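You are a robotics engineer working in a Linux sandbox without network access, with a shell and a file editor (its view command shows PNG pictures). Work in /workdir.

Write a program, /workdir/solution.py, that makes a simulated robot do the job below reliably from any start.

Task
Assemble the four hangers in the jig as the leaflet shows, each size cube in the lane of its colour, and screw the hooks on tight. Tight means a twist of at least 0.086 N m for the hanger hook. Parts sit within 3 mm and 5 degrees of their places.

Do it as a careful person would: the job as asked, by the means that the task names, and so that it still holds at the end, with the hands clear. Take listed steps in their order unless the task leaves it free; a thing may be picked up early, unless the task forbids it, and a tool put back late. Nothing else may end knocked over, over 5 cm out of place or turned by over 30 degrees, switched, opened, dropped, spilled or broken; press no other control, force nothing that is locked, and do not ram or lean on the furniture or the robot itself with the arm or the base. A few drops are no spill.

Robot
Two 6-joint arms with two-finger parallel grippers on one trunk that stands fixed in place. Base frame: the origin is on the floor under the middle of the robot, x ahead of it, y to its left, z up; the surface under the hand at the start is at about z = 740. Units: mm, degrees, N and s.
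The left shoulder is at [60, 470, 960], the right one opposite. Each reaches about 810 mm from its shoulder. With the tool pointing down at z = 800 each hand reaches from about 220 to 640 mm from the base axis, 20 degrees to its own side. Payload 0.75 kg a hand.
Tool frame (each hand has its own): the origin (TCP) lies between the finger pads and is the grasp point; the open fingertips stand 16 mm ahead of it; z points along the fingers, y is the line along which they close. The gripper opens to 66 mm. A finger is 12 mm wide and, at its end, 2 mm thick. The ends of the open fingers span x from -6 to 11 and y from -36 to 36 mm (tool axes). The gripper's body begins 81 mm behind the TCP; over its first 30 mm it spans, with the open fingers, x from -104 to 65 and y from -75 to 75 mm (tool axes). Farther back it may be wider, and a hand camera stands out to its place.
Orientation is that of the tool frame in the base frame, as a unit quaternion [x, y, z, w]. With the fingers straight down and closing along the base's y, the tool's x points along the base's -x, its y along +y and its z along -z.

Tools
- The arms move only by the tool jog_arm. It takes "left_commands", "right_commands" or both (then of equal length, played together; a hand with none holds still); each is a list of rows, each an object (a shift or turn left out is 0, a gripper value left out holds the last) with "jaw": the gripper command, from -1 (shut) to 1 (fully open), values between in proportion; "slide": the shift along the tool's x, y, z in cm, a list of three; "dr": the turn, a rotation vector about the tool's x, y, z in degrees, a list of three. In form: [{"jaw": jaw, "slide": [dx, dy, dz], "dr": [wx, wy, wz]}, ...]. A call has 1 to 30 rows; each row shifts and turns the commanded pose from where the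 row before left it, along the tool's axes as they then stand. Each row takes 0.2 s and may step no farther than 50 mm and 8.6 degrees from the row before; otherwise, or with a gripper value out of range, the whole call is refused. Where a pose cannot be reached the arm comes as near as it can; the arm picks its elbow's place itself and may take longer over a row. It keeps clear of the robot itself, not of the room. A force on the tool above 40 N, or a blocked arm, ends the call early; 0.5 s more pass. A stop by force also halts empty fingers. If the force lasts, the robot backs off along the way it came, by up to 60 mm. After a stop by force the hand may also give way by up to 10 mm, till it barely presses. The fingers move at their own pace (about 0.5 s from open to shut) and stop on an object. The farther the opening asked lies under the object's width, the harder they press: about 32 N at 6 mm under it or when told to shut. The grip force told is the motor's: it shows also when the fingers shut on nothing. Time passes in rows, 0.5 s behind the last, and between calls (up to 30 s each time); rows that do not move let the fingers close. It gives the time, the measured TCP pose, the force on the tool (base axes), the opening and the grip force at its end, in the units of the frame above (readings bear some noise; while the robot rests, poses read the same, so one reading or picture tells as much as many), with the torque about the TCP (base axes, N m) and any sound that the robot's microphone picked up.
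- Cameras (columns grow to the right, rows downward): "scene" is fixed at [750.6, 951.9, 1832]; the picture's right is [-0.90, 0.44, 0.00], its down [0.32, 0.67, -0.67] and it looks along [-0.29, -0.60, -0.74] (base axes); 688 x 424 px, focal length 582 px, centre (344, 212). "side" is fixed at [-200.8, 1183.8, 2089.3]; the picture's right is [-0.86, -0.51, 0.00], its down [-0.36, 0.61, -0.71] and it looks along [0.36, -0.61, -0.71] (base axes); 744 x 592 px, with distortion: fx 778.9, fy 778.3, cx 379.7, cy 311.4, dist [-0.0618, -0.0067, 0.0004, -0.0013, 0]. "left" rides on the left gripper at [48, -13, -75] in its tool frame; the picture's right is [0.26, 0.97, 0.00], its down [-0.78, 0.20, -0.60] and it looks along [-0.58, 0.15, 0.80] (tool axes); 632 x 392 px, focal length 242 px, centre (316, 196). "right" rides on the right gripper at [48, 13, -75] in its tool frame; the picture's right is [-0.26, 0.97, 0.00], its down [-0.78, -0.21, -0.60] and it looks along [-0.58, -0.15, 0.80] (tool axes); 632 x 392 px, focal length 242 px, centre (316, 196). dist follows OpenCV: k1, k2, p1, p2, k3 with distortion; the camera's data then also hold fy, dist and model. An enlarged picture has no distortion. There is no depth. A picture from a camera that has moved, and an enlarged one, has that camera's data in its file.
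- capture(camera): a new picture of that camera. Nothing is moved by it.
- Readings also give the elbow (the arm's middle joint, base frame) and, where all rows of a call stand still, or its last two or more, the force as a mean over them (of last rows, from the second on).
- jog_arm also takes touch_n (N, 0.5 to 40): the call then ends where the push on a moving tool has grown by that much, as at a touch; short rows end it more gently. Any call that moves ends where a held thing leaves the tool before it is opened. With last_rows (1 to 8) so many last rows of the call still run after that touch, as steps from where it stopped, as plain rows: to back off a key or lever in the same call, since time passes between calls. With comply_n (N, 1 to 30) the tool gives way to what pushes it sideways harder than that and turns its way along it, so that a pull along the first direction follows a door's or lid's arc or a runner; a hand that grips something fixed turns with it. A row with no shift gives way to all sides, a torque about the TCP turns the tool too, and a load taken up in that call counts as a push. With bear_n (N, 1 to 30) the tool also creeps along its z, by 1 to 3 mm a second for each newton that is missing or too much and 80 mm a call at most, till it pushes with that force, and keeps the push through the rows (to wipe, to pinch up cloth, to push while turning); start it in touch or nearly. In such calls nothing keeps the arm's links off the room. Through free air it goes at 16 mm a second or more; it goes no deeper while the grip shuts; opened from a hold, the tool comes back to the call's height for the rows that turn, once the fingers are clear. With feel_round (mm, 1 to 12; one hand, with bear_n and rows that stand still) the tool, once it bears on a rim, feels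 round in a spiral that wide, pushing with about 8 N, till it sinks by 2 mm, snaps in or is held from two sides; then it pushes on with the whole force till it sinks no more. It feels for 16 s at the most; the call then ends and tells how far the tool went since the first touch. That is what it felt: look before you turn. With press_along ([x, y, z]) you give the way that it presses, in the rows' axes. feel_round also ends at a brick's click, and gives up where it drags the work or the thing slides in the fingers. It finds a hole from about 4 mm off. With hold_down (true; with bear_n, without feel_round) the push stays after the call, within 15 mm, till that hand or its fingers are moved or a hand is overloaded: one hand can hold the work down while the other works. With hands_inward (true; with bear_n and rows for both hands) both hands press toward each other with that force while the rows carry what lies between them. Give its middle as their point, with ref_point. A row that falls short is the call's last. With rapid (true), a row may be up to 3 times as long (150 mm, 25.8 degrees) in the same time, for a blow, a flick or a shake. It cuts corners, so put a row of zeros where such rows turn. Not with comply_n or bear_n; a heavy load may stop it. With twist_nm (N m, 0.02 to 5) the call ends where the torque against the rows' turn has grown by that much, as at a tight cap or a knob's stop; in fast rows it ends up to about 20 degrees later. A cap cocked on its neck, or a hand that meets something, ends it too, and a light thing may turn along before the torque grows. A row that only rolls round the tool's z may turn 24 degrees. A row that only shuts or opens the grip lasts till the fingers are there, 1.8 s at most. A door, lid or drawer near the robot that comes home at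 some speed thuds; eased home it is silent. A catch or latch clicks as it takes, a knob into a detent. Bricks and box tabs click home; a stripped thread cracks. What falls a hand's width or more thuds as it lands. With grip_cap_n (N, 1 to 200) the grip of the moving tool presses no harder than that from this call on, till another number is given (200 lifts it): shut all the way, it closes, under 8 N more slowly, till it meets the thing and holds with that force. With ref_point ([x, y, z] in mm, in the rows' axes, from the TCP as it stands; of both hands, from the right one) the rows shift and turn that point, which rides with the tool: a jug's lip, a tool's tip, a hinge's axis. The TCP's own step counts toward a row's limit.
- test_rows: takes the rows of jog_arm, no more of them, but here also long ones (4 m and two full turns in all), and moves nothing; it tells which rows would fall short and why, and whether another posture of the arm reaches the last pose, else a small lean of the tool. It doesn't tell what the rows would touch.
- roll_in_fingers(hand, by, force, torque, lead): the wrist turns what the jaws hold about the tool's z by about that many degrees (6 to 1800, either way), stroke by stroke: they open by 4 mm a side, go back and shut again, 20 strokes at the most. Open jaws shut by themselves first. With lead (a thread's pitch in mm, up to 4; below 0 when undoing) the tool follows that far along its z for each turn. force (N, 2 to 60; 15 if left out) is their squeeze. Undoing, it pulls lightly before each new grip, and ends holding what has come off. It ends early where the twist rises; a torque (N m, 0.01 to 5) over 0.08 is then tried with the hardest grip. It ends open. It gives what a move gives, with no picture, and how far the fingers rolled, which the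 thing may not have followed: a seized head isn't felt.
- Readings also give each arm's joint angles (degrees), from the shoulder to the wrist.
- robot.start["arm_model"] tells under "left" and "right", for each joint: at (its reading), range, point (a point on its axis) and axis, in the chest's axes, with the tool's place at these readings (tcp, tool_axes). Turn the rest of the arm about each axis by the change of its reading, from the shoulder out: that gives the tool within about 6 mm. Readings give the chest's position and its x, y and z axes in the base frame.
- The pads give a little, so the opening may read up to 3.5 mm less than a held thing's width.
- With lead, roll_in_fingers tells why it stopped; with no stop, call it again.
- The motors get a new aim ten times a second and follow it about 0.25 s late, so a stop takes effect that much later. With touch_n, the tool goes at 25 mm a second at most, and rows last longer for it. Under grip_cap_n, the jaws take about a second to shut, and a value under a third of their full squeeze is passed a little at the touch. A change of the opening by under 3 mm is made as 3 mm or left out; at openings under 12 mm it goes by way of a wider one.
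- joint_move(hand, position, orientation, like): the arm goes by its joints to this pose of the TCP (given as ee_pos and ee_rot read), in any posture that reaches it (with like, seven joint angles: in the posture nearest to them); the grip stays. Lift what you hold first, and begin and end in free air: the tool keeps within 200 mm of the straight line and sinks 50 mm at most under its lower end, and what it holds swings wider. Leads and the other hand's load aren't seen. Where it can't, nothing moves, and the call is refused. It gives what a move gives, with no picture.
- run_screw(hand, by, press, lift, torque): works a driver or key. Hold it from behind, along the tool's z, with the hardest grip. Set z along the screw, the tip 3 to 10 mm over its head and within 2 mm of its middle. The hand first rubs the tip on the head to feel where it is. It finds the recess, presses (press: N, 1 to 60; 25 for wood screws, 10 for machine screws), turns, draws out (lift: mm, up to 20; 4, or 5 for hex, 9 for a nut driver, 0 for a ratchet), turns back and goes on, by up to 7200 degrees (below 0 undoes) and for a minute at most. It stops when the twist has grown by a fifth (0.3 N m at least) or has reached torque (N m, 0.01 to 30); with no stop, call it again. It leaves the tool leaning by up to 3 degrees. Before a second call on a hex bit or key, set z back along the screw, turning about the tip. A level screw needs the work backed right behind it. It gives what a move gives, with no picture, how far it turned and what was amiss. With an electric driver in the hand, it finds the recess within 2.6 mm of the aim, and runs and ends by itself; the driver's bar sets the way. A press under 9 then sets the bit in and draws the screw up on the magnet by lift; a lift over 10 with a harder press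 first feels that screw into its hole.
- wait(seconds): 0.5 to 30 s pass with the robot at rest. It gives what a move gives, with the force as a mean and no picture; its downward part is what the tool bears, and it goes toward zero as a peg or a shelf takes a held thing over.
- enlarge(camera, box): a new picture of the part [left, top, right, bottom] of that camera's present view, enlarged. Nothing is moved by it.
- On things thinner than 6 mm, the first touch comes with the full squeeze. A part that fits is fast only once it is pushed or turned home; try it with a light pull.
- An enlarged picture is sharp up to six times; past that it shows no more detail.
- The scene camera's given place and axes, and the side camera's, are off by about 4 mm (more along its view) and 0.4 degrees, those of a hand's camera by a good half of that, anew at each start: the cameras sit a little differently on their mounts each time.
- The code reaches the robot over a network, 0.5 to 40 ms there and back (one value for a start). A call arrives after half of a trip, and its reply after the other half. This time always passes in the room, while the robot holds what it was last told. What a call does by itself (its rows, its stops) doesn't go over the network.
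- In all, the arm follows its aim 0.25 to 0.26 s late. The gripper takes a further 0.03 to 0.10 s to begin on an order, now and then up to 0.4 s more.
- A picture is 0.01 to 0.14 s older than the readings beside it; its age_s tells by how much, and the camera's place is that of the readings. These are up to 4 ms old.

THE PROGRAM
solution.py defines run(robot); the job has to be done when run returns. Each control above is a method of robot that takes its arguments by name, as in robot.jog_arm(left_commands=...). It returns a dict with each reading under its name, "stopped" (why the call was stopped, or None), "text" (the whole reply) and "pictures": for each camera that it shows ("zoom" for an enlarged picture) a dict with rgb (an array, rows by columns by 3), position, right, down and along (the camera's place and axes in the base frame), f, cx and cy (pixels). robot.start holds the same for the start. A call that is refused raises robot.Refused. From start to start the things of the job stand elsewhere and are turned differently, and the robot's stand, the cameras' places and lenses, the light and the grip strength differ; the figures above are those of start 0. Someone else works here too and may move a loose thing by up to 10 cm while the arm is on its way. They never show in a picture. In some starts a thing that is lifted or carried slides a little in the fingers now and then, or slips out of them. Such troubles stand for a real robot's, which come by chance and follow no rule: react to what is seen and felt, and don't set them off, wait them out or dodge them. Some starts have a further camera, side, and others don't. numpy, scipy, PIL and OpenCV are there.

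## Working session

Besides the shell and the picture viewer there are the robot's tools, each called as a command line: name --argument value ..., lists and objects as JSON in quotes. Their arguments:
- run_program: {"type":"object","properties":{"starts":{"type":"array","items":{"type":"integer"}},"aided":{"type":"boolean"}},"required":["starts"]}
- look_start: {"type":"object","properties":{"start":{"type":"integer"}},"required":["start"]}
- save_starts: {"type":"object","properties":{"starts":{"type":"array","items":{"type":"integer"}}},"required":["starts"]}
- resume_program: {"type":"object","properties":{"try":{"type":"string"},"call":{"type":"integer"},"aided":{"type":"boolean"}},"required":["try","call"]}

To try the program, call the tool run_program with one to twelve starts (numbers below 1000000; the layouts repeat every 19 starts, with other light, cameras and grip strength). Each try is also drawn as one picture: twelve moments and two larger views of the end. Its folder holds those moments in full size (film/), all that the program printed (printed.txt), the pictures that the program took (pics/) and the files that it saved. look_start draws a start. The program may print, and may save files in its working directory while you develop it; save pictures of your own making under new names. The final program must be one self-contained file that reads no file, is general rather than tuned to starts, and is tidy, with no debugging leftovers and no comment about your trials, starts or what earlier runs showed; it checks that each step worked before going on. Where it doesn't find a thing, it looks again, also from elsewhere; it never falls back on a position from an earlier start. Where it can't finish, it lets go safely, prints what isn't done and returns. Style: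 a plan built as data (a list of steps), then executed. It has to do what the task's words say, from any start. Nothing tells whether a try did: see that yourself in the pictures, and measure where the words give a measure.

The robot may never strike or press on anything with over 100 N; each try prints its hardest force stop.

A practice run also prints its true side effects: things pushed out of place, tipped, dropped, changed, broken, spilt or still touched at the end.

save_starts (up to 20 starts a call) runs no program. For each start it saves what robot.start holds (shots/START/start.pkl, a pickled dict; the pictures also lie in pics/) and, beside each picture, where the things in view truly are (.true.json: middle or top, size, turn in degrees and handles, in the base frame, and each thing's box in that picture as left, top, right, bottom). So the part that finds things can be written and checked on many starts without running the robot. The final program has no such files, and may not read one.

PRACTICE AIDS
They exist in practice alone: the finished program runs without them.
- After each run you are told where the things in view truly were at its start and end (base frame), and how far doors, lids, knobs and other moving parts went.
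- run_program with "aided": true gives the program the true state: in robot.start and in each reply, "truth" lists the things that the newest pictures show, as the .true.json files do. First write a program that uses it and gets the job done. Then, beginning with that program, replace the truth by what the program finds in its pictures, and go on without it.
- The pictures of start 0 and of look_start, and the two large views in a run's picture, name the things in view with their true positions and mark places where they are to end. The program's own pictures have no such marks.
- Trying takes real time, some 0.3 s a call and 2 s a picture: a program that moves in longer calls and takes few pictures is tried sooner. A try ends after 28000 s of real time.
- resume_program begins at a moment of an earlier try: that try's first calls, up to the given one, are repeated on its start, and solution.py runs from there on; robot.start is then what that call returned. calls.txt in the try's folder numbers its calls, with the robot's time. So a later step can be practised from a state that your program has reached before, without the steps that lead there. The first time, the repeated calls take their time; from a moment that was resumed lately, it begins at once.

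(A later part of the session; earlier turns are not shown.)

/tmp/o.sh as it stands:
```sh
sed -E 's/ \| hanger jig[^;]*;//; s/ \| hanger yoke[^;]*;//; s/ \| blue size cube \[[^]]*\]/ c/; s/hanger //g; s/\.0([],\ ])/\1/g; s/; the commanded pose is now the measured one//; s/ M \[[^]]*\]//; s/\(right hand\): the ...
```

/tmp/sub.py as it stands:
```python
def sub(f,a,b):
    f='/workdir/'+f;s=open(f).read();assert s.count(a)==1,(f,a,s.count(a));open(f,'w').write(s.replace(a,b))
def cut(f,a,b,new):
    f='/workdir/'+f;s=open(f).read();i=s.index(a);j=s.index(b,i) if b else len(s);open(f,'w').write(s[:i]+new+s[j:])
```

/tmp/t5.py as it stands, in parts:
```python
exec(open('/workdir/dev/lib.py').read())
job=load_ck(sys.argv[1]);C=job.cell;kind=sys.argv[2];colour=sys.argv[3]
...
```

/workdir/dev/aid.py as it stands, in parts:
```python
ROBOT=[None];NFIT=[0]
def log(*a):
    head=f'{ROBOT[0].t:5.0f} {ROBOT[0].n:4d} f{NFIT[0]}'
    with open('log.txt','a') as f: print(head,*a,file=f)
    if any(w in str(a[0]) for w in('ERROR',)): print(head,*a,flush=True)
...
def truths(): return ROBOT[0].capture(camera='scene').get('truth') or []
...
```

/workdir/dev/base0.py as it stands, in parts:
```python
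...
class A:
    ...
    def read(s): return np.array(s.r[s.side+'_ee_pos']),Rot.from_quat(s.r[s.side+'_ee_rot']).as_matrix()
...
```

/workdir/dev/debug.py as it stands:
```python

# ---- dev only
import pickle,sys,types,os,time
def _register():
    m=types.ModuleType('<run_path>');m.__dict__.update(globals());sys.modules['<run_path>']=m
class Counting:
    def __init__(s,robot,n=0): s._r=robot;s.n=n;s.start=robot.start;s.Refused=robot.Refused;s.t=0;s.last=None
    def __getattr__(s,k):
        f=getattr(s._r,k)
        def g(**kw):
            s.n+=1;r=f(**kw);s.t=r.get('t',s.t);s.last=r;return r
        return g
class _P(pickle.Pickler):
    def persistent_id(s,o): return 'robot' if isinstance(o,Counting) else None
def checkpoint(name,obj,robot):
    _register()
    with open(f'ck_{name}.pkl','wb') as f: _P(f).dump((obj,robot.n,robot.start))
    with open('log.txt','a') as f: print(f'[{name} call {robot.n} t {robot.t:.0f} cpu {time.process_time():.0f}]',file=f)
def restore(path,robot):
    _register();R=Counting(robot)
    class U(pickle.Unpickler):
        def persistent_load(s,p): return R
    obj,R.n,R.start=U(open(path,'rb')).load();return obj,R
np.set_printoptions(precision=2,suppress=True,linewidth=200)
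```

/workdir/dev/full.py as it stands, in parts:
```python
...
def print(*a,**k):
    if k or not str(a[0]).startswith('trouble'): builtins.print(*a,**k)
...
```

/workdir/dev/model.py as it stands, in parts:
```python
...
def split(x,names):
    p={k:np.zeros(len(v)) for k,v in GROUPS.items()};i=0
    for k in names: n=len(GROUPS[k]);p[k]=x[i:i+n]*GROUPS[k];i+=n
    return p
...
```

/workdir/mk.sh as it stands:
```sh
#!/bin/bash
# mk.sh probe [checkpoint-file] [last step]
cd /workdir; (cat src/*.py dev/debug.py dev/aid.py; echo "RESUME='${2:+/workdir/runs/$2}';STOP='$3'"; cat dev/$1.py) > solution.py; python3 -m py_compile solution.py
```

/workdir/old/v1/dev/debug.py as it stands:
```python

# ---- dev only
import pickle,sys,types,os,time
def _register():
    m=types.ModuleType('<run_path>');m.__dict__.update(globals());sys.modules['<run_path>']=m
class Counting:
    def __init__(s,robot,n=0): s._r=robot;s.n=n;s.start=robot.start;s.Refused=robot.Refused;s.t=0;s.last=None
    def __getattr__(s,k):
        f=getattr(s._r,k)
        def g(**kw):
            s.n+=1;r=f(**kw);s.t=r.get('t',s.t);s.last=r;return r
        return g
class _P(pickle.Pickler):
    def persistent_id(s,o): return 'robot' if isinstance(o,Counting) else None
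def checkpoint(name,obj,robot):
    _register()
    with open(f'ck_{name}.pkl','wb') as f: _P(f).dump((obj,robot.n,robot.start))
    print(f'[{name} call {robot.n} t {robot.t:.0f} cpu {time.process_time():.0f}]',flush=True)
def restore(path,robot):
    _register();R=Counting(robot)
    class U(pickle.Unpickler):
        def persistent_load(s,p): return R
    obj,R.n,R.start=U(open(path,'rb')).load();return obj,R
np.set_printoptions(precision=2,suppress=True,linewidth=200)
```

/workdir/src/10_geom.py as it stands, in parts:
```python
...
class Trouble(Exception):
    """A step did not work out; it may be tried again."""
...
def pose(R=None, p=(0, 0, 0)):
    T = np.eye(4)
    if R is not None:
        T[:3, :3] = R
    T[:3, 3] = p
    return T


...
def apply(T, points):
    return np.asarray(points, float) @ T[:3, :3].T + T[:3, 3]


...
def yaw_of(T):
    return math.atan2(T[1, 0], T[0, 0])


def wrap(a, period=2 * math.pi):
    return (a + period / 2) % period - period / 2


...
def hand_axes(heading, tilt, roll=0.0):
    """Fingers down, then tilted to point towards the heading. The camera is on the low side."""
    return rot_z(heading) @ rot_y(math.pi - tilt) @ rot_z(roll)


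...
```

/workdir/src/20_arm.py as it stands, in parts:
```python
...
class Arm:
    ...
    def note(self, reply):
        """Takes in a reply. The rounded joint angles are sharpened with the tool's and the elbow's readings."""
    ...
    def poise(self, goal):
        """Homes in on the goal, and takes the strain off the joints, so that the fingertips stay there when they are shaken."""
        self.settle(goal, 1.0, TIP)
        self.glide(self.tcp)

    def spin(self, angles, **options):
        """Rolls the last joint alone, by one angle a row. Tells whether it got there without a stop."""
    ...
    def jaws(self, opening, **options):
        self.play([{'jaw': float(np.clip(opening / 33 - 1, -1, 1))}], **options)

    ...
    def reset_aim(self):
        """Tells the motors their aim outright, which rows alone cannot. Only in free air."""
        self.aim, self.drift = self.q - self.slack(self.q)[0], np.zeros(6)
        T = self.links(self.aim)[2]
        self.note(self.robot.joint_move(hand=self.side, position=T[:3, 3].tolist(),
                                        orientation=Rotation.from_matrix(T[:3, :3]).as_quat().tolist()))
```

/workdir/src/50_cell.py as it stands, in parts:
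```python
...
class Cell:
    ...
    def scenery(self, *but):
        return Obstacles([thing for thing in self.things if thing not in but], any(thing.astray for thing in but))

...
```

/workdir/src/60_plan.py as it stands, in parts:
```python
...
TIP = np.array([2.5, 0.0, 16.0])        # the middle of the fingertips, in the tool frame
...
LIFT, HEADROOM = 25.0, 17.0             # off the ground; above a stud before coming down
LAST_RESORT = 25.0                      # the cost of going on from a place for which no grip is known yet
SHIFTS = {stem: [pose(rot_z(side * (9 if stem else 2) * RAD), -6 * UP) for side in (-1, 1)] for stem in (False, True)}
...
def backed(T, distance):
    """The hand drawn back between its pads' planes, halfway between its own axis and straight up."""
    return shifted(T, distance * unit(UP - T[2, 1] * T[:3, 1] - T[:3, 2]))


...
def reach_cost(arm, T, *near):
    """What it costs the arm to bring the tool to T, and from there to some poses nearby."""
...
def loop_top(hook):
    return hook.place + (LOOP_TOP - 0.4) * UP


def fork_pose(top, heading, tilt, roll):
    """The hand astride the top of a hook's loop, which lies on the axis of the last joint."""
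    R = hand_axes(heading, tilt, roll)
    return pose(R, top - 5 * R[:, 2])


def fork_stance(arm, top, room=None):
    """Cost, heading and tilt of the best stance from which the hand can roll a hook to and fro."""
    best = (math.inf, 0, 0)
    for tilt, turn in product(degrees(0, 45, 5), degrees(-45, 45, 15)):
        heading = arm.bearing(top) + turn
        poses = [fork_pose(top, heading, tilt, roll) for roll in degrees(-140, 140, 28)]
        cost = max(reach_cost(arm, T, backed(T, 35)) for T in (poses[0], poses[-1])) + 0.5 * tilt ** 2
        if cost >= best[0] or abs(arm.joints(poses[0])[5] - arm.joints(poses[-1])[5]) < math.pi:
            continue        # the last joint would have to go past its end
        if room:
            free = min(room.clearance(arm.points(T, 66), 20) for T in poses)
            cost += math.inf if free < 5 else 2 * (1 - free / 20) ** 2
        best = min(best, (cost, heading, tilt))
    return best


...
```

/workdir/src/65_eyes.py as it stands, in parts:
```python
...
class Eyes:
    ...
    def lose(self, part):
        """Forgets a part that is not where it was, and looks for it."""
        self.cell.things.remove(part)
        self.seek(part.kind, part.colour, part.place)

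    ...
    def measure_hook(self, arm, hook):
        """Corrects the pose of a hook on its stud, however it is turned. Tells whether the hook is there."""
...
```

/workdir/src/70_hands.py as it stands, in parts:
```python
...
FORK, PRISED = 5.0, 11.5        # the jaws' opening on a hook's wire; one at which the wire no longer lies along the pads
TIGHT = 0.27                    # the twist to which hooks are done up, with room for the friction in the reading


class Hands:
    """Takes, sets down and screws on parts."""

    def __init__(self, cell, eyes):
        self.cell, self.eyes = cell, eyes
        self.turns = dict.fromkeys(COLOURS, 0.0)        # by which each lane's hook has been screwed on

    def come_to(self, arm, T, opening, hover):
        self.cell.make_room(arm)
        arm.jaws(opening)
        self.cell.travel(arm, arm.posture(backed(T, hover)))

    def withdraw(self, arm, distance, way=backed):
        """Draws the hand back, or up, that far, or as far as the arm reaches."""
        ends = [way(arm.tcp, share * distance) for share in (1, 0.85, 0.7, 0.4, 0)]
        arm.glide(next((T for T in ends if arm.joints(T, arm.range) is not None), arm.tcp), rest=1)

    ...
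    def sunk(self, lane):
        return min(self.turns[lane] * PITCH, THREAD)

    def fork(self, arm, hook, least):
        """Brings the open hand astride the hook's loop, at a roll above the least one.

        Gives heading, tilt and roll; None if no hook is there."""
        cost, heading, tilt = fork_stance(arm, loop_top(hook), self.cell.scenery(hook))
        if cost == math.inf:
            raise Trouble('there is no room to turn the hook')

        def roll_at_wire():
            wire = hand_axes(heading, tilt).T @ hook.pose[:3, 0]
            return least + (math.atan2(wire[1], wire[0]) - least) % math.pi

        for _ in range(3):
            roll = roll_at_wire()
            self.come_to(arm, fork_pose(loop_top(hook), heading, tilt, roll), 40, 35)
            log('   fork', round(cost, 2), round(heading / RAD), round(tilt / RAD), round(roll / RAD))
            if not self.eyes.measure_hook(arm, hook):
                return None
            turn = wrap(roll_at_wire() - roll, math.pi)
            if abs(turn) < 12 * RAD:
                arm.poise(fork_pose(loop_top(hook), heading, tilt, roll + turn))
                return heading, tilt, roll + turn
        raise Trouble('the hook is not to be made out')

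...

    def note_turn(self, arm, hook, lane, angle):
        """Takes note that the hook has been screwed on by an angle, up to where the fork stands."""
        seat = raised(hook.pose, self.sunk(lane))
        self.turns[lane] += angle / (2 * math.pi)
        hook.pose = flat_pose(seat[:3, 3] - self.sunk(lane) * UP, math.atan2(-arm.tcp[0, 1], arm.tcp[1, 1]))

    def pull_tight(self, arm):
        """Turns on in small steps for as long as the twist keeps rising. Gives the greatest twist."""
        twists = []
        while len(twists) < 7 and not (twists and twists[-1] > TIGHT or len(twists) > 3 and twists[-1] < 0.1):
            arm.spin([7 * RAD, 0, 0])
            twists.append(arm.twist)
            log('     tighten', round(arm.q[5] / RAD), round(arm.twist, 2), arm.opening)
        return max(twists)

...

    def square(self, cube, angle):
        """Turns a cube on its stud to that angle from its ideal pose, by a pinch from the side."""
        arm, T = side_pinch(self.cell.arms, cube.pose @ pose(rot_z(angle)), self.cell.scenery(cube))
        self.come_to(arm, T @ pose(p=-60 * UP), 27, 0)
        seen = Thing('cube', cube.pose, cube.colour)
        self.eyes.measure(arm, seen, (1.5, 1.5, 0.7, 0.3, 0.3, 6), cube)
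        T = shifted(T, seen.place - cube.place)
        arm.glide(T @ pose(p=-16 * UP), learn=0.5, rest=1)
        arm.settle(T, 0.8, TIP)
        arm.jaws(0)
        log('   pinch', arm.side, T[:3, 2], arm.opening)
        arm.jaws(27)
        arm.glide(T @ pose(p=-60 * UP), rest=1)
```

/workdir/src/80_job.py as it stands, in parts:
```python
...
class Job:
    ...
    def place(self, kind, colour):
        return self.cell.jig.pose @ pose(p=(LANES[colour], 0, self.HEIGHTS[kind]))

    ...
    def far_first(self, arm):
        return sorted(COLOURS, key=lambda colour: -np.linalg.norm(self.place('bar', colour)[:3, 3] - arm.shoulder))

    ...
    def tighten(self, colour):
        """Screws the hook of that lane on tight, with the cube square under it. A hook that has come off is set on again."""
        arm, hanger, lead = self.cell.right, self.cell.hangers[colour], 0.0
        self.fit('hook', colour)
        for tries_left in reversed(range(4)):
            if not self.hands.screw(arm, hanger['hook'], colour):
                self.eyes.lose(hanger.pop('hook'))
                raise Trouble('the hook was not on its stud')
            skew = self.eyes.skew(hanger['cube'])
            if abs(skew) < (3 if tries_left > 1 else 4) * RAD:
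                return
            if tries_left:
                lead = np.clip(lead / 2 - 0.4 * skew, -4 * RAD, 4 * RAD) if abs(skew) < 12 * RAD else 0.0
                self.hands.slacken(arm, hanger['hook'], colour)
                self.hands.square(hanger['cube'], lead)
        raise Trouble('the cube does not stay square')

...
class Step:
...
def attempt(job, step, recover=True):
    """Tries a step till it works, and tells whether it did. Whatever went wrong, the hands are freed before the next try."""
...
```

```bash
bash /tmp/o.sh 063
```

```text
start q6 -89.1 pos [518.2, 32, 930.8] gap 65.7 gf 0 tw 0.00 F [-0.9, -0.1, -0.4] 
in q6 -89.3 pos [520.4, 34.6, 934.9] gap 65.7 gf 0.1 tw -0.02 F [-3.2, -4.1, -0.9] 
jaws q6 -89.2 pos [520.9, 34.5, 934.9] gap 5 gf 0.5 tw -0.01 F [-0.4, -1.1, -0.3] 
roll q6 0 pos [522.8, 33.6, 933.8] gap 4.6 gf 1.3 tw 0.04 F [0.8, -0.6, 1.7]  | bar [522, 34, 814] -90 t3; c -91 t3; | hook [526, 34, 890] -129 t3;
step q6 6.7 pos [521.8, 32.9, 933.7] gap 5.3 gf 3.9 tw 0.05 F [-2, -3.2, -0.2] 
step q6 13.9 pos [522.4, 33.1, 934.1] gap 5.6 gf 5.4 tw 0.04 F [-1.5, -2.6, 0.4] 
step q6 21.2 pos [523.1, 32.4, 934.2] gap 5.9 gf 6.3 tw 0.08 F [-2, -3.2, 0.6] 
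step q6 27.9 pos [523.4, 32.1, 934.2] gap 6.3 gf 7.8 tw 0.09 F [-2, -3.9, 0.5]  | bar [522, 34, 814] -90 t2; c -91 t2; | hook [525, 34, 890] -140 t2;
step q6 35.7 pos [521.8, 34.1, 934.3] gap 5.9 gf 0.1 tw 0.03 F [-2.1, -1.4, -0.2] stopped in row 3  held thing left the tool | bar [520, 34, 813] -90 t0; c -91 t0; | hook [519, 34, 889] -154 t0;
step q6 42.5 pos [522.5, 33.3, 934.9] gap 5.6 gf 0.4 tw 0.05 F [1.5, 1.5, -0.1]  | bar [520, 34, 813] -90 t1; c -91 t1; | hook [519, 34, 889] -156 t1;
step q6 49.1 pos [523.1, 32.6, 934.8] gap 5.6 gf 0.6 tw -0.01 F [-0.6, -1, -1.3]  | bar [520, 34, 813] -90 t1; c -91 t1; | hook [519, 34, 890] -156 t1;
step q6 55.8 pos [524.8, 32, 935.2] gap 4.3 gf 32.8 tw 0.11 F [0.5, -1.5, -0.4]  | bar [520, 34, 813] -90 t1; c -91 t1; | hook [519, 34, 890] -157 t1;
step q6 62.1 pos [525.3, 31.5, 935.3] gap 4.6 gf 33.1 tw 0.19 F [0.1, -1.9, -0.7]  | bar [520, 34, 814] -90 t1; c -91 t1; | hook [519, 34, 890] -158 t1;
step q6 69.3 pos [525.7, 31.2, 935.1] gap 5 gf 33 tw 0.18 F [0.9, -2.2, -0.1]  | bar [520, 34, 814] -90 t1; c -91 t1; | hook [520, 35, 890] -159 t1;
step q6 76.8 pos [526.2, 30.7, 935.2] gap 5.3 gf 33.7 tw 0.16 F [0.1, -1.4, -0.9]  | bar [521, 34, 815] -90 t1; c -91 t1; | hook [520, 35, 891] -159 t1;
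step q6 84.8 pos [523.8, 34, 937.5] gap 5.6 gf 0 tw 0.00 F [1.3, 0.2, 2.8] stopped in row 3  held thing left the tool | bar [519, 34, 813] -90 t3; c -91 t3; | hook [514, 34, 889] -159 t3;
step q6 91.4 pos [523.8, 33.5, 937.4] gap 5.9 gf 0.1 tw 0.02 F [-0.9, -1.5, -0.6]  | bar [519, 34, 813] -90 t3; c -91 t3; | hook [515, 34, 889] -159 t3;
step q6 98.4 pos [523.9, 34.1, 937.9] gap 5.9 gf 0.2 tw 0.05 F [-1, -1.5, -0.7]  | bar [519, 34, 813] -90 t2; c -91 t2; | hook [516, 34, 889] -159 t2;
step q6 105.7 pos [524.6, 33.6, 938] gap 5.9 gf 0 tw 0.03 F [-1, -0.9, -0.4]  | bar [520, 34, 813] -90 t2; c -91 t2; | hook [517, 33, 889] -159 t2;
open q6 106.1 pos [530.9, 33.6, 957.2] gap 65 gf 0.1 tw -0.11 F [3.1, 1.7, 7.1]  | bar [518, 33, 813] -90 t4; c -91 t4; | hook [513, 33, 889] -159 t4;
```

```bash
cd /workdir && grep -n -B1 -A8 "^def finger_section" src/15_shapes.py; grep -n "FINGER" src/15_shapes.py | head; grep -n -A12 "^def hook_pieces\|^HOOK\|^LOOP" src/15_shapes.py | head -40; grep -h "     at\| at \[" runs/05[456]_start*/log.txt | sed -E 's/.*\[ *//; s/\]//' | awk '{n++; z+=$3; zz+=$3*$3; if($3>2)h++} END{print n, z/n, sqrt(zz/n-(z/n)^2), h/n}'
```

```text
104-
105:def finger_section(back):
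106-    """A finger's extent along the tool's x, and outward from the pad's tip, that far behind its end."""
107-    return (max(-3 - 0.35 * back, -28), min(7.5 + 0.28 * back, 28)), (0.1 * back, min(2 + 0.42 * back, 27))
108-
109-
110-def finger_pieces(opening):
111-    backs = (0, 2, 4, 7, 10, 14, 19, 25, 32, 40, 50, 62, 75)
112-    slices = [(finger_section(b)[0], (0.1 * a, finger_section(b)[1][1]), (16 - b, 16 - a)) for a, b in zip(backs, backs[1:])]
113-    return [box(x, side * (opening / 2 + np.array(y)), z) for side in (-1, 1)
12:LOOP_TOP, THREAD, PITCH = 73.0, 4.5, 0.8        # of a hook: the middle of its topmost wire, how far it screws down
13-
14-
15-@dataclass
16-class Piece:
17-    """A convex piece of a thing: the hull of its corners, padded by a radius."""
18-    corners: np.ndarray
19-    radius: float = 0.0
20-    paint: str = ''
21-
22-    def moved(self, T):
23-        return Piece(apply(T, self.corners), self.radius, self.paint)
24-
--
48:HOOK_WIRE = [(0, 0, 18), (0, 0, 27.4)] + [(20.4 * math.cos(a), 0, 52.3 + 20.4 * math.sin(a))
49-                                          for a in (35.3 * np.arange(8) - 56) * RAD]
50-
51-
52-def yoke_pieces():
53-    return [Piece(np.array([[x, side * s[0], z] for x in (-7, 7) for s in pair for z in s[1:]]), 0, 'wood')
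54-            for side in (-1, 1) for pair in zip(YOKE, YOKE[1:])] + [Piece(ring(3.2, 58), 0, 'hole')]
55-
56-
57-def cube_pieces(colour=''):
58-    return [box((-8, 8), (-8, 8), (-8, 8), 1.45, colour), Piece(ring(3.2, 8), 0, 'hole'), Piece(ring(3.2, -8)[::-1], 0, 'hole')]
59-
60-
61:def hook_pieces():
62-    return ([Piece(np.r_[ring(6.5, 0), ring(6.5, 14.8)], 0, 'chrome'), Piece(np.r_[ring(6.5, 14.8), ring(3, 18)], 0, 'cone')]
63-            + [rod(a, b, 1.83) for a, b in zip(HOOK_WIRE, HOOK_WIRE[1:])])
64-
65-
66-def bench_pieces():
67-    """The table, the tray with its racks, the leaflet and the bin, from the middle of the bars' rack."""
68-    racks = [box((-102, 102), (y + 103 * side, y + 135 * side), (TRAY_Z, TRAY_Z + 14))
69-             for y in (0, -606) for side in (-1, 1)]
70-    leaflet = [box((118 + 0.5 * rise, 330), (-590, -125), (TABLE_Z, TABLE_Z + rise + 27)) for rise in range(0, 270, 27)]
71-    return [box((-212, 103), (-744, 138), (TABLE_Z - 20, TRAY_Z)), box((-258, 700), (-950, 600), (0, TABLE_Z)),
72-            box((-10, 400), (-950, -768), (TABLE_Z, 812)), box((-258, 700), (-1000, -945), (0, 1500))] + racks + leaflet
73-
1303 0.473684 1.30176 0.117421
```

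```bash
cd /workdir && python3 - <<'E'
exec(open('/tmp/sub.py').read())
cut('src/60_plan.py','def fork_pose','def fork_stance','''def fork_pose(top, heading, tilt, depth, roll):
    """The hand astride the top of a hook's loop, which lies on the axis of the last joint, that far in from the fingertips."""
    R = hand_axes(heading, tilt, roll)
    return pose(R, top + (depth - TIP[2]) * R[:, 2])


''')
sub('src/60_plan.py','def fork_stance(arm, top, room=None):','def fork_stance(arm, top, depth=SHALLOW, room=None):')
sub('src/60_plan.py','poses = [fork_pose(top, heading, tilt, roll) for','poses = [fork_pose(top, heading, tilt, depth, roll) for')
sub('src/60_plan.py','LAST_RESORT = 25.0 ','SHALLOW, DEEP = 11.0, 16.0              # how far the fingers reach over a hook\'s loop to spin it, and to pull it tight\nLAST_RESORT = 25.0 ')
sub('src/70_hands.py','''TIGHT = 0.27                    # the twist to which hooks are done up, with room for the friction in the reading
''','''BEARING, TIGHT = 0.12, 0.27     # the twist of a hook that bears; that to which it is done up, with room for friction in the reading
NEARLY_DOWN, DOWN = 5.4, 5.9    # after so many turns a hook is looked at anew, and then turned on in small steps only
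''')
cut('src/70_hands.py','    def fork(self','    def note_turn','''    def fork(self, arm, hook, least, depth):
        """Brings the open hand astride the hook's loop, at a roll above the least one.

        Gives the stance and the roll; None if no hook is there."""
        cost, heading, tilt = fork_stance(arm, loop_top(hook), depth, self.cell.scenery(hook))
        if cost == math.inf:
            raise Trouble('there is no room to turn the hook')
        stance = heading, tilt, depth

        def roll_at_wire():
            wire = hand_axes(heading, tilt).T @ hook.pose[:3, 0]
            return least + (math.atan2(wire[1], wire[0]) - least) % math.pi

        for _ in range(3):
            roll = roll_at_wire()
            self.come_to(arm, fork_pose(loop_top(hook), *stance, roll), 40, depth + 24)
            log('   fork', round(cost, 2), round(heading / RAD), round(tilt / RAD), round(roll / RAD), depth)
            if not self.eyes.measure_hook(arm, hook):
                return None
            turn = wrap(roll_at_wire() - roll, math.pi)
            if abs(turn) < 12 * RAD:
                arm.poise(fork_pose(loop_top(hook), *stance, roll + turn))
                return stance, roll + turn
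        raise Trouble('the hook is not to be made out')

    def unfork(self, arm, depth, astride=True):
        """Leaves the hook. The jaws open only a little if the wire may lie against the back of a finger."""
        arm.jaws(66 if astride else arm.opening + 8)
        self.withdraw(arm, depth + 24)

''')
cut('src/70_hands.py','    def pull_tight','    def square','''    def pull_tight(self, arm, least, most):
        """Turns on in small steps: by the least angle, and then for as long as the hook bears. Gives the greatest twist."""
        step, twists = 7 * RAD, [0.0]
        for count in range(int(most / step)):
            borne = len(twists) - np.argmax(np.array(twists) > BEARING) if max(twists) > BEARING else 0
            if twists[-1] > TIGHT or borne > 7 or not borne and count * step >= least and twists[-1] < 0.07:
                break
            arm.spin([step, 0, 0])
            twists.append(arm.twist)
            log('     tighten', round(arm.q[5] / RAD), round(arm.twist, 2), arm.opening, arm.tcp[:3, 3])
        return max(twists)

    def strokes(self, arm, hook, lane, stance, roll):
        """Turns the hook on, half a turn at a stroke, till it bears; with a shallow fork only till it is nearly down.

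        Gives the greatest twist, or None if the wire is not between the pads."""
        for _ in range(16):
            arm.jaws(FORK)
            if arm.opening > PRISED:
                log('   CROSSWISE', arm.opening)
                break
            start, left = arm.q[5], math.pi / 2 - roll
            brisk = min(left, (DOWN - self.turns[lane]) * 2 * math.pi)
            free = brisk < 5 * RAD or self.roll(arm, brisk, twist_nm=BEARING) and arm.twist < BEARING
            if not free: log('   stroke', free, round(arm.q[5] / RAD), round(arm.twist, 2), arm.opening, arm.force)
            rest, twist = left - (arm.q[5] - start) * arm.sense, 0.0
            if brisk < left or not free:
                twist = self.pull_tight(arm, rest if brisk < left else 25 * RAD, rest + 50 * RAD)
            roll += (arm.q[5] - start) * arm.sense
            self.note_turn(arm, hook, lane, (arm.q[5] - start) * arm.sense)
            if twist > BEARING or stance[2] == SHALLOW and self.turns[lane] > NEARLY_DOWN:
                log('   turns', round(self.turns[lane], 2), 'twist', round(twist, 2))
                return twist if arm.opening < PRISED else None
            arm.jaws(66)
            T = fork_pose(loop_top(hook), *stance, roll)
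            if math.dist(apply(arm.tcp, TIP), apply(T, TIP)) > 2.7:
                log('     drift', apply(arm.tcp, TIP) - apply(T, TIP))
                arm.poise(T)
            log('     at', apply(arm.tcp, TIP) - apply(T, TIP))
            if roll > math.pi / 2 - 0.2:
                self.roll(arm, -math.pi)
                roll -= math.pi
        return None

    def screw(self, arm, hook, lane):
        """Spins the hook down and pulls it tight, with the fingers as a fork on its loop. Tells whether the hook was seen."""
        for _ in range(6):
            depth, twist = DEEP if self.turns[lane] > NEARLY_DOWN else SHALLOW, None
            if not (forked := self.fork(arm, hook, -115 * RAD, depth)):
                return False
            try:
                twist = self.strokes(arm, hook, lane, *forked)
            finally:
                self.unfork(arm, depth, twist is not None and not BEARING < twist <= TIGHT)
            if twist and twist > TIGHT:
                if self.sunk(lane) < 0.85 * THREAD:
                    raise Trouble('the hook sticks before it is down')
                return True
            if depth == DEEP or twist != 0: log('   AGAIN')
        raise Trouble('the hook does not get tight')

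    def slacken(self, arm, hook, lane):
        """Undoes the hook by a quarter of a turn, which frees the cube under it."""
        if self.fork(arm, hook, -45 * RAD, DEEP):
            try:
                arm.jaws(FORK)
                arm.spin([-10 * RAD] * 9)
                self.note_turn(arm, hook, lane, -90 * RAD)
            finally:
                self.unfork(arm, DEEP)

''')
sub('src/80_job.py','''            if not self.hands.screw(arm, hanger['hook'], colour):
                self.eyes.lose(hanger.pop('hook'))
                raise Trouble('the hook was not on its stud')
''','''            if not self.hands.screw(arm, hanger['hook'], colour):
                if self.hands.turns[colour] < 1:
                    self.hands.turns[colour] = 0.0
                    self.eyes.lose(hanger.pop('hook'))
                raise Trouble('the hook is not to be seen on its stud')
''')
E
cat > dev/scr.py <<'E'
STATE={}
def trouble_hook(job,e,count):
    import traceback
    if not isinstance(e,(Trouble,Hopeless)): log('ERROR',traceback.format_exc())
def run(robot):
    start=robot.start
    (job,done),robot=restore(RESUME,robot);ROBOT[0]=robot
    C=job.cell;arm=C.right;arm.note(start);C.left.note(start)
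    arm.reset_aim();arm.wish=arm.q.copy()
    hook=C.hangers['blue']['hook'];job.hands.turns['blue']=0
    job.hands.note_turn(arm,hook,'blue',5.79*2*math.pi)
    job.hands.withdraw(arm,35)
    def true():
        log('TRUE',[(t['name'][7:10],t['centre'],t['yaw'],t['tilt']) for t in truths() if t['centre'][0]>490 and ('hook' in t['name'] or 'cube' in t['name'])])
    attempt(job,Step('screw',partial(job.tighten,'blue')));true()
    for k in range(int(STOP)):
        job.hands.slacken(arm,hook,'blue');true()
        job.hands.screw(arm,hook,'blue');true()
E
./mk.sh scr 061_start1000/ck_hook_blue.pkl 2
```

```text
(no output)
```

resume_program --try "060_start1000" --call 736 --aided true

```text
start 1000: the program ran to its end; ended at 1364 s after 179 calls; force stops 0; side effects: none; picture: runs/064_start1000/film.png
truly, at the start (base frame, mm): hanger jig middle [415.0, 30.0, 771.0], turned -90.0 degrees; hanger bar middle [385.0, 333.0, 799.0], turned -90.0 degrees; hanger yoke middle [385.0, -273.0, 781.0], turned -90.0 degrees; red size cube middle [608.0, 376.0, 748.0], turned -35.0 degrees; hanger bar middle [440.0, 333.0, 799.0], turned -90.0 degrees; hanger yoke middle [440.0, -273.0, 781.0], turned -90.0 degrees; yellow size cube middle [234.0, 322.0, 748.0], turned 94.0 degrees; hanger bar middle [495.0, 333.0, 799.0], turned -90.0 degrees; hanger yoke middle [495.0, -273.0, 781.0], turned -90.0 degrees; green size cube middle [642.0, 305.0, 748.0], turned 90.0 degrees; hanger bar middle [550.0, 333.0, 799.0], turned -90.0 degrees; hanger yoke middle [550.0, -273.0, 781.0], turned -90.0 degrees; blue size cube middle [328.0, 378.0, 760.0], turned -112.0 degrees; hanger hook middle [305.0, -175.0, 789.0], turned 0.0 degrees; hanger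 hook middle [305.0, -243.0, 789.0], turned 0.0 degrees; hanger hook middle [305.0, -311.0, 789.0], turned 0.0 degrees
truly, at the end (base frame, mm): hanger jig middle [416.0, 32.0, 771.0], turned -90.0 degrees; hanger bar middle [311.0, 31.0, 813.0], turned -90.0 degrees; hanger yoke middle [380.0, 32.0, 807.0], turned -90.0 degrees; red size cube middle [311.0, 31.0, 844.0], turned -90.0 degrees; hanger bar middle [381.0, 32.0, 813.0], turned -90.0 degrees; hanger yoke middle [311.0, 31.0, 807.0], turned 90.0 degrees; yellow size cube middle [381.0, 31.0, 844.0], turned -179.0 degrees; hanger bar middle [451.0, 33.0, 813.0], turned -90.0 degrees; hanger yoke middle [520.0, 33.0, 807.0], turned -90.0 degrees; green size cube middle [450.0, 33.0, 844.0], turned 90.0 degrees; hanger bar middle [521.0, 33.0, 813.0], turned -90.0 degrees; hanger yoke middle [451.0, 33.0, 807.0], turned -90.0 degrees; blue size cube middle [520.0, 33.0, 844.0], turned -91.0 degrees; hanger hook middle [520.0, 33.0, 889.0], turned 172.0 degrees; hanger hook middle [305.0, -243.0, 789.0], turned 0.0 degrees; hanger hook middle [305.0, -311.0, 789.0], turned 0.0 degrees
```

```bash
cd /workdir; cut -c7-170 runs/064_start1000/log.txt | sed -E 's/ +/ /g'
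```

```text
 640 f0 fork 0.34 47 35 -90 16.0
 642 f19 hook seen [ 1.51 3.37 -0.84] -170 0.76 497
 650 f19 tighten -51 -0.02 5.6 [522.68 32.16 922.63]
 651 f19 tighten -44 0.03 5.6 [522.07 32.96 925.52]
 652 f19 tighten -37 0.01 5.6 [522.55 33.3 926.03]
 653 f19 tighten -30 -0.0 5.6 [521.7 33.1 924.84]
 654 f19 tighten -24 -0.01 5.6 [521.8 33.51 925.46]
 655 f19 tighten -16 -0.02 4.3 [522.79 33.58 926.15]
 656 f19 tighten -9 0.02 4.6 [521.9 33.33 927.54]
 657 f19 tighten -2 0.04 5.0 [523.59 33.47 927.33]
 658 f19 tighten 4 0.07 5.3 [523.51 33.26 927.13]
 659 f19 tighten 11 0.08 5.6 [523.34 33.29 927.12]
 660 f19 tighten 18 0.1 5.9 [523.72 32.79 927.01]
 661 f19 tighten 25 0.09 5.9 [523.77 32.73 927.01]
 662 f19 tighten 32 0.06 6.3 [524.26 32.53 927.02]
 663 f19 tighten 39 0.0 4.6 [522.6 32.61 925.43]
 664 f19 tighten 46 0.08 5.6 [523.92 32.3 925.7 ]
 665 f19 tighten 53 0.09 5.9 [523.99 31.91 925.68]
 666 f19 tighten 59 0.22 7.3 [524.43 31.53 925.49]
 667 f19 tighten 66 0.29 7.9 [525.12 30.93 925.76]
 667 f19 turns 6.24 twist 0.29
 670 f19 tour 6 0.75 [ 429.7 -67.89 1043.17]
 672 f26 skew -1.6 0.75 69
 672 f26 tour 6 0.62 [ 387.44 13.61 1043.17]
 674 f33 skew 0.7 0.79 65
 674 f33 tour 6 0.75 [ 514.45 -103.16 1043.17]
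 677 f40 skew -1.9 0.69 78
 677 f40 tour 6 0.75 [ 468.97 -92.99 1043.17]
 679 f47 skew -1.5 0.73 70
 680 f47 SKEW blue -1.5 true -1
 681 f47 TRUE [('ze ', [521.0, 33.0, 844.0], -91.0, 0), ('hoo', [520.0, 33.0, 889.0], -169.0, 0)]
 684 f47 fork 0.39 48 35 65 16.0
 686 f66 hook seen [-0.6 -0.7 0.03] -156 0.78 424
 688 f66 fork 0.39 48 35 43 16.0
 690 f85 hook seen [ 0.22 0.1 -0.39] 0 0.76 438
 699 f85 TRUE [('ze ', [521.0, 33.0, 844.0], -91.0, 0), ('hoo', [521.0, 33.0, 889.0], -89.0, 0)]
 701 f85 fork 0.37 47 35 -48 16.0
 703 f104 hook seen [ 1.23 0.02 -0.06] -179 0.76 469
 709 f104 tighten -42 0.0 5.9 [523.1 33.67 922.23]
 710 f104 tighten -35 -0.02 5.9 [523.21 33.68 922.43]
 711 f104 tighten -28 -0.02 4.6 [523.53 33.23 922.52]
 712 f104 tighten -21 0.0 4.6 [523.73 33.11 922.62]
 713 f104 tighten -14 0.01 5.0 [523.65 33.2 922.71]
 714 f104 tighten -7 0.03 5.0 [523.65 33.21 922.71]
 715 f104 tighten 0 -0.01 5.0 [523.64 33.22 922.72]
 716 f104 tighten 7 0.09 5.3 [523.61 33.18 922.82]
 717 f104 tighten 14 0.09 5.6 [523.71 33.1 922.82]
 718 f104 tighten 21 0.1 5.6 [523.83 33.03 922.9 ]
 719 f104 tighten 28 0.1 5.9 [523.95 32.93 922.89]
 720 f104 tighten 34 0.13 6.3 [524.05 32.83 922.9 ]
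 721 f104 tighten 42 0.0 4.6 [524.19 33.08 923.2 ]
 722 f104 tighten 49 0.06 5.0 [525.04 33.04 923.13]
 723 f104 tighten 56 0.05 5.0 [524.99 32.68 923.29]
 724 f104 tighten 63 -0.01 5.0 [525.07 32.49 923.1 ]
 725 f104 tighten 69 0.12 5.9 [525.42 32.13 923.31]
 726 f104 tighten 76 0.16 6.6 [525.84 31.59 923.12]
 727 f104 tighten 82 0.25 7.9 [526.37 31.3 923.28]
 727 f104 turns 6.36 twist 0.25
 729 f104 AGAIN
 732 f104 fork 0.39 47 35 -98 16.0
 734 f123 hook seen [-0.82 1.01 -0.22] -151 0.77 448
 737 f123 fork 0.39 47 35 57 16.0
 739 f142 hook seen [-0.5 -0.92 0.5 ] 2 0.72 464
 745 f142 tighten 62 -0.0 5.9 [521.24 33.54 922.16]
 746 f142 tighten 70 0.06 5.3 [522.9 32.61 921.81]
 747 f142 tighten 75 0.21 6.6 [522.41 32.17 922.11]
 748 f142 tighten 81 0.43 8.2 [522.8 31.75 922.08]
 748 f142 turns 6.43 twist 0.43
 751 f142 TRUE [('ze ', [520.0, 33.0, 844.0], -91.0, 0), ('hoo', [520.0, 34.0, 889.0], 175.0, 0)]
 753 f142 fork 0.37 48 35 80 16.0
 755 f161 hook seen [-0.58 0.13 0.77] -155 0.73 473
 757 f161 fork 0.37 48 35 58 16.0
 759 f180 hook seen [ 0.72 -0.29 -1.06] 0 0.75 472
 768 f180 TRUE [('ze ', [521.0, 33.0, 844.0], -91.0, 0), ('hoo', [521.0, 33.0, 889.0], -113.0, 0)]
 770 f180 fork 0.37 47 35 -32 16.0
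 772 f199 hook seen [0.99 0.08 0.25] 172 0.75 423
 779 f199 tighten -16 -0.01 5.6 [522.3 33.38 921.82]
 780 f199 tighten -9 -0.02 5.6 [521.99 33.68 921.93]
 781 f199 tighten -2 0.03 4.3 [522.11 33.68 921.94]
 782 f199 tighten 5 -0.03 4.3 [522.31 33.4 922.02]
 783 f199 tighten 12 0.05 5.3 [522.41 33.33 922.03]
 784 f199 tighten 18 0.09 5.6 [522.5 33.29 922.03]
 785 f199 tighten 25 0.06 5.9 [522.6 33.19 922.02]
 786 f199 tighten 32 0.13 5.9 [522.7 33.09 921.93]
 787 f199 tighten 40 0.01 5.3 [522.6 33.19 921.9 ]
 788 f199 tighten 47 0.02 5.3 [522.7 33.66 921.43]
 789 f199 tighten 54 -0.02 5.0 [523.08 33.33 921.32]
 790 f199 tighten 61 0.05 5.6 [522.5 32.02 921.49]
 791 f199 tighten 67 0.04 5.9 [523.7 32.89 921.71]
 792 f199 tighten 74 0.1 5.0 [525.7 32.11 922.12]
 793 f199 tighten 81 0.08 5.9 [526.09 31.33 922.1 ]
 793 f199 turns 6.47 twist 0.13
 795 f199 AGAIN
 798 f199 fork 0.39 47 35 -100 16.0
 800 f218 hook seen [-0.47 0.88 -0.03] -158 0.77 473
 803 f218 fork 0.39 47 35 61 16.0
 805 f237 hook seen [-0.66 -0.6 -0.22] 1 0.75 482
 810 f237 tighten 68 0.01 4.6 [520.37 32.57 922.58]
 811 f237 tighten 73 0.1 5.9 [520.83 32.22 922.63]
 812 f237 tighten 79 0.31 7.3 [521.58 31.49 922.89]
 812 f237 turns 6.52 twist 0.31
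 815 f237 TRUE [('ze ', [520.0, 33.0, 844.0], -91.0, 0), ('hoo', [520.0, 33.0, 889.0], 172.0, 0)]
```

```bash
cd /workdir; sed -E 's/ \| hanger jig[^;]*;//; s/ \| hanger yoke[^;]*;//; s/ \| hanger bar[^;]*;//; s/ \| blue size cube[^;]*;//; s/hanger //g; s/\.0([],\ ])/\1/g; s/stopped.*measured one/STOP/; s/ t1[0-9.]* / /; s/pos \[[^]]*\]//' runs/063_start1000/out.txt | cut -c1-200 | sed -n 4,17p; grep -h "VERDICT" runs/056_start42[1-4]/log.txt | cut -c1-200 | head -3
```

```text
roll q6 0  gap 4.6 gf 1.3 tw 0.04 F [0.8, -0.6, 1.7] M [-0.04, -0.02, 0.02]  | hook [526, 34, 890] -129 t3;
step q6 6.7  gap 5.3 gf 3.9 tw 0.05 F [-2, -3.2, -0.2] M [-0.04, 0, 0.04] 
step q6 13.9  gap 5.6 gf 5.4 tw 0.04 F [-1.5, -2.6, 0.4] M [-0.03, 0.02, 0.04] 
step q6 21.2  gap 5.9 gf 6.3 tw 0.08 F [-2, -3.2, 0.6] M [0, 0.01, 0.1] 
step q6 27.9  gap 6.3 gf 7.8 tw 0.09 F [-2, -3.9, 0.5] M [-0.01, 0, 0.11]  | hook [525, 34, 890] -140 t2;
step q6 35.7  gap 5.9 gf 0.1 tw 0.03 F [-2.1, -1.4, -0.2] M [-0.04, -0.04, 0] STOP | hook [519, 34, 889] -154 t0;
step q6 42.5  gap 5.6 gf 0.4 tw 0.05 F [1.5, 1.5, -0.1] M [-0.05, 0.02, 0.05]  | hook [519, 34, 889] -156 t1;
step q6 49.1  gap 5.6 gf 0.6 tw -0.01 F [-0.6, -1, -1.3] M [0.02, -0.04, -0.02]  | hook [519, 34, 890] -156 t1;
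step q6 55.8  gap 4.3 gf 32.8 tw 0.11 F [0.5, -1.5, -0.4] M [0.11, -0.13, 0.12]  | hook [519, 34, 890] -157 t1;
step q6 62.1  gap 4.6 gf 33.1 tw 0.19 F [0.1, -1.9, -0.7] M [0.11, -0.15, 0.21]  | hook [519, 34, 890] -158 t1;
step q6 69.3  gap 5 gf 33 tw 0.18 F [0.9, -2.2, -0.1] M [0.12, -0.18, 0.19]  | hook [520, 35, 890] -159 t1;
step q6 76.8  gap 5.3 gf 33.7 tw 0.16 F [0.1, -1.4, -0.9] M [0.16, -0.2, 0.18]  | hook [520, 35, 891] -159 t1;
step q6 84.8  gap 5.6 gf 0 tw 0.00 F [1.3, 0.2, 2.8] M [0.03, -0.04, 0] STOP | hook [514, 34, 889] -159 t3;
step q6 91.4  gap 5.9 gf 0.1 tw 0.02 F [-0.9, -1.5, -0.6] M [0.02, -0.06, 0]  | hook [515, 34, 889] -159 t3;
 1874 1183 f616 VERDICT R: b 1,0 y 1,0 c 1,0,y0 h 1,0 | Y: b 1,0 y 1,0 c 2,0,y0 h 1,0 | G: b 1,0 y 1,0 c 1,0,y2 hook NONE | B: b 1,0 y 1,0 c 1,0,y0 h 1,0
 2065 1221 f745 VERDICT R: b 0,0 yoke NONE cube NONE hook NONE | Y: b 1,0 y 1,0 c 1,0,y-3 hook NONE | G: b 1,0 y 1,0 c 2,0,y-1 h 1,0 | B: b 1,0 y 0,0 c 1,0,y-1 h 1,0
 1802 1167 f628 VERDICT R: b 0,0 y 1,0 c 0,0,y-3 h 1,0 | Y: b 0,0 y 0,0 c 1,0,y0 h 1,0 | G: b 0,0 y 0,0 c 1,0,y2 h 1,0 | B: b 1,0 y 1,0 c 1,0,y0 hook NONE
```

```bash
cd /workdir; cat /tmp/t5.py | head -12; cat > /tmp/t9.py <<'E'
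exec(open('/workdir/dev/lib.py').read())
exec(open('/workdir/dev/debug.py').read())
def log(*a): pass
import re
class R: start={};Refused=Exception
seen=set()
for d in sorted(glob.glob('/workdir/runs/05[456]_start*'),reverse=True):
    lay=int(d.split('start')[1])%19
    cks=sorted(glob.glob(d+'/ck_screw_*.pkl'),key=os.path.getmtime);cks=[c for c in cks if '_t' not in os.path.basename(c)[8:]]
    if lay in seen or len(cks)<4: continue
    seen.add(lay)
    (job,done),_=restore(cks[-1],R);C=job.cell;out=[]
    for col in job.far_first(C.right):
        h=C.hangers[col]['hook'];later=job.far_first(C.right);later=later[later.index(col)+1:]
        room=C.scenery(h,*[C.hangers[c]['hook'] for c in later])
        out.append(' '.join(f"{a.side[0]}{r[2]/RAD:3.0f}/{r[0]:.2f}" for a in C.arms[::-1] for r in [fork_stance(a,loop_top(h),DEEP,room)]))
    print(lay,C.jig.place[:2].round(),round(yaw_of(C.jig.pose)/RAD),' | '.join(out),flush=True)
E
time python3 /tmp/t9.py
```

```text
exec(open('/workdir/dev/lib.py').read())
job=load_ck(sys.argv[1]);C=job.cell;kind=sys.argv[2];colour=sys.argv[3]
for part in job.loose(kind,colour):
    if not part.astray: continue
    part.pose=C.rested(part);print(part.pose[:3].round(2).tolist(),C.bench.place,C.jig.place)
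    room=C.scenery(part);rise=C.way_out(part);print('rise',rise)
    how=HANDLING[kind]
    for arm in C.arms:
        for name,grips,poses in(('fine',how.grips,[part.pose@A for A in how.alike]),('rough',rough_grips(part,room),[part.pose])):
            a=[grip_cost(arm,g,poses,0,0)[0] for g in grips];b=[grip_cost(arm,g,poses,rise,how.hover)[0] for g in grips];c=[grip_cost(arm,g,poses,rise,how.hover,room)[0] for g in grips]
            print(arm.side,name,len(grips),[int(np.isfinite(x).sum()) for x in(a,b,c)],min(c,default=None))
    t=time.time();leg=first_leg(C,part,job.goals(kind,colour),[],job.stops(part,colour));print(leg and (leg.arm.side,leg.end,leg.cost),time.time()-t)
13 [505. -73.] -5 r 35/0.31 l  0/inf | r 20/0.58 l 45/1.42 | r 20/0.22 l 35/0.43 | r 10/0.19 l 25/0.28
10 [461. -20.] 0 r 35/0.31 l 45/0.51 | r 25/0.47 l 30/0.53 | r 15/0.42 l 20/0.45 | r 20/0.38 l 15/0.38
9 [ 416. -100.] -173 r 15/0.06 l 45/0.77 | r 15/0.44 l 40/0.67 | r 15/0.22 l 30/0.32 | r 15/0.52 l 25/0.59
7 [421. -72.] 0 r 20/0.10 l 45/0.60 | r 15/0.38 l 35/0.57 | r 15/0.45 l 25/0.48 | r 20/0.34 l 15/0.30
6 [491.  23.] -10 r 45/0.62 l 45/0.51 | r 35/0.70 l 40/0.63 | r 25/0.68 l 20/0.58 | r 20/0.63 l 20/0.42
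5 [382. -41.] 95 r 20/0.10 l  0/0.00 | r  5/0.01 l  5/0.25 | r  0/0.00 l 20/1.27 | r  0/0.00 l 35/inf
3 [466. -25.] -1 r 35/0.31 l 45/0.52 | r 20/0.12 l 30/0.23 | r 15/0.62 l 25/0.63 | r 20/0.45 l 25/0.43
8 [413. -17.] 0 r 25/0.17 l 30/0.29 | r 25/0.68 l 25/0.65 | r 20/0.49 l 15/0.47 | r 20/0.55 l 15/0.47
4 [472. -15.] 0 r 40/0.40 l 45/0.52 | r 25/0.17 l 30/0.24 | r 15/0.56 l 25/0.58 | r 20/0.47 l 25/0.48
real	0m3.959s
user	0m3.945s
sys	0m0.056s
```

```bash
cd /workdir && python3 - <<'E'
exec(open('/tmp/sub.py').read())
sub('src/60_plan.py','SHALLOW, DEEP = 11.0, 16.0 ','SHALLOW, DEEP = 11.0, 15.0 ')
cut('src/70_hands.py','BEARING, TIGHT =','\n\nclass Hands','''BEARING, TIGHT = 0.12, 0.27     # the twist of a hook that bears; that to which it is done up, with room for friction in the reading
NEARLY_DOWN = 5.75              # the turns after which a hook is done up in small steps
''')
cut('src/70_hands.py','    def unfork','    def note_turn','''    def unfork(self, arm, astride=True):
        """Leaves the hook. The jaws open only a little if the wire may lie against the back of a finger."""
        arm.jaws(66 if astride else arm.opening + 8)
        self.withdraw(arm, FORK_HOVER)

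''')
sub('src/70_hands.py','40, depth + 24)','40, FORK_HOVER)')
sub('src/60_plan.py','reach_cost(arm, T, backed(T, 35)) for T in (poses[0]','reach_cost(arm, T, backed(T, FORK_HOVER)) for T in (poses[0]')
sub('src/60_plan.py','LAST_RESORT = 25.0 ','FORK_HOVER = 36.0                       # from how far they come in\nLAST_RESORT = 25.0 ')
cut('src/70_hands.py','    def pull_tight','    def square','''    def spin_down(self, arm, hook, lane, stance, roll):
        """Turns the hook on briskly, half a turn at a stroke, till it is nearly down or hard to turn."""
        for _ in range(16):
            arm.jaws(FORK)
            if arm.opening > PRISED:
                log('   CROSSWISE', arm.opening)
                return
            start = arm.q[5]
            free = self.roll(arm, min(math.pi / 2 - roll, (NEARLY_DOWN + 0.1 - self.turns[lane]) * 2 * math.pi), twist_nm=BEARING)
            roll += (arm.q[5] - start) * arm.sense
            self.note_turn(arm, hook, lane, (arm.q[5] - start) * arm.sense)
            if not free or arm.twist > BEARING or self.turns[lane] > NEARLY_DOWN:
                log('   stroke', free, round(self.turns[lane], 2), round(arm.q[5] / RAD), round(arm.twist, 2), arm.opening, arm.force)
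                return
            arm.jaws(66)
            T = fork_pose(loop_top(hook), *stance, roll)
            if math.dist(apply(arm.tcp, TIP), apply(T, TIP)) > 2.7:
                arm.poise(T)
            log('     at', apply(arm.tcp, TIP) - apply(T, TIP))
            self.roll(arm, -math.pi)
            roll -= math.pi

    def pull_tight(self, arm, hook, lane, stance, roll):
        """Turns the hook on in small steps, as far as the hand rolls or till the wire escapes. Tells whether it got tight.

        A tilted fork binds on the wire, which adds to the twist that is read."""
        arm.jaws(FORK)
        start, step, peak, tight = arm.q[5], 7 * RAD, 0.0, TIGHT + 0.12 * stance[1] ** 2
        for _ in range(int((139 * RAD - roll) / step)):
            if arm.opening > PRISED or peak > tight or peak > 0.2 and arm.twist < 0.04:
                break
            arm.spin([step, 0, 0])
            peak = max(peak, arm.twist)
            log('     tighten', round(arm.q[5] / RAD), round(arm.twist, 2), arm.opening, arm.tcp[:3, 3])
        self.note_turn(arm, hook, lane, (arm.q[5] - start) * arm.sense)
        log('   turns', round(self.turns[lane], 2), 'twist', round(peak, 2))
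        return peak > tight and arm.opening < PRISED + 1

    def screw(self, arm, hook, lane):
        """Spins the hook down and pulls it tight, with the fingers as a fork on its loop. Tells whether the hook was seen."""
        brisk = tight = False
        for _ in range(20):
            brisk = not brisk and self.turns[lane] < NEARLY_DOWN
            if not (forked := self.fork(arm, hook, -115 * RAD, SHALLOW if brisk else DEEP)):
                return False
            try:
                tight = (self.spin_down if brisk else self.pull_tight)(arm, hook, lane, *forked)
            finally:
                self.unfork(arm, tight)
            if tight and self.sunk(lane) < 0.85 * THREAD:
                raise Trouble('the hook sticks before it is down')
            if tight:
                return True
            if self.turns[lane] > 2 * NEARLY_DOWN:
                break
        raise Trouble('the hook does not get tight')

    def slacken(self, arm, hook, lane):
        """Undoes the hook by a quarter of a turn, which frees the cube under it."""
        if self.fork(arm, hook, -45 * RAD, DEEP):
            try:
                arm.jaws(FORK)
                arm.spin([-10 * RAD] * 9)
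                self.note_turn(arm, hook, lane, -90 * RAD)
            finally:
                self.unfork(arm)

''')
s=open('dev/scr.py').read()
i=s.index("    attempt(job,Step('screw'")
s=s[:i].replace('5.79*2','5.3*2')+'''    attempt(job,Step('screw',partial(job.hands.screw,arm,hook,'blue')));true()
    job.hands.slacken(arm,hook,'blue');true()
    global fork_stance
    old=fork_stance
    def fork_stance(*a):
        c,h,t=old(*a);return c,h,45*RAD
    job.hands.screw(arm,hook,'blue');true()
'''
open('dev/scr.py','w').write(s.replace('5.3*2','5.70*2'))
E
./mk.sh scr 061_start1000/ck_hook_blue.pkl 2
```

```text
(no output)
```

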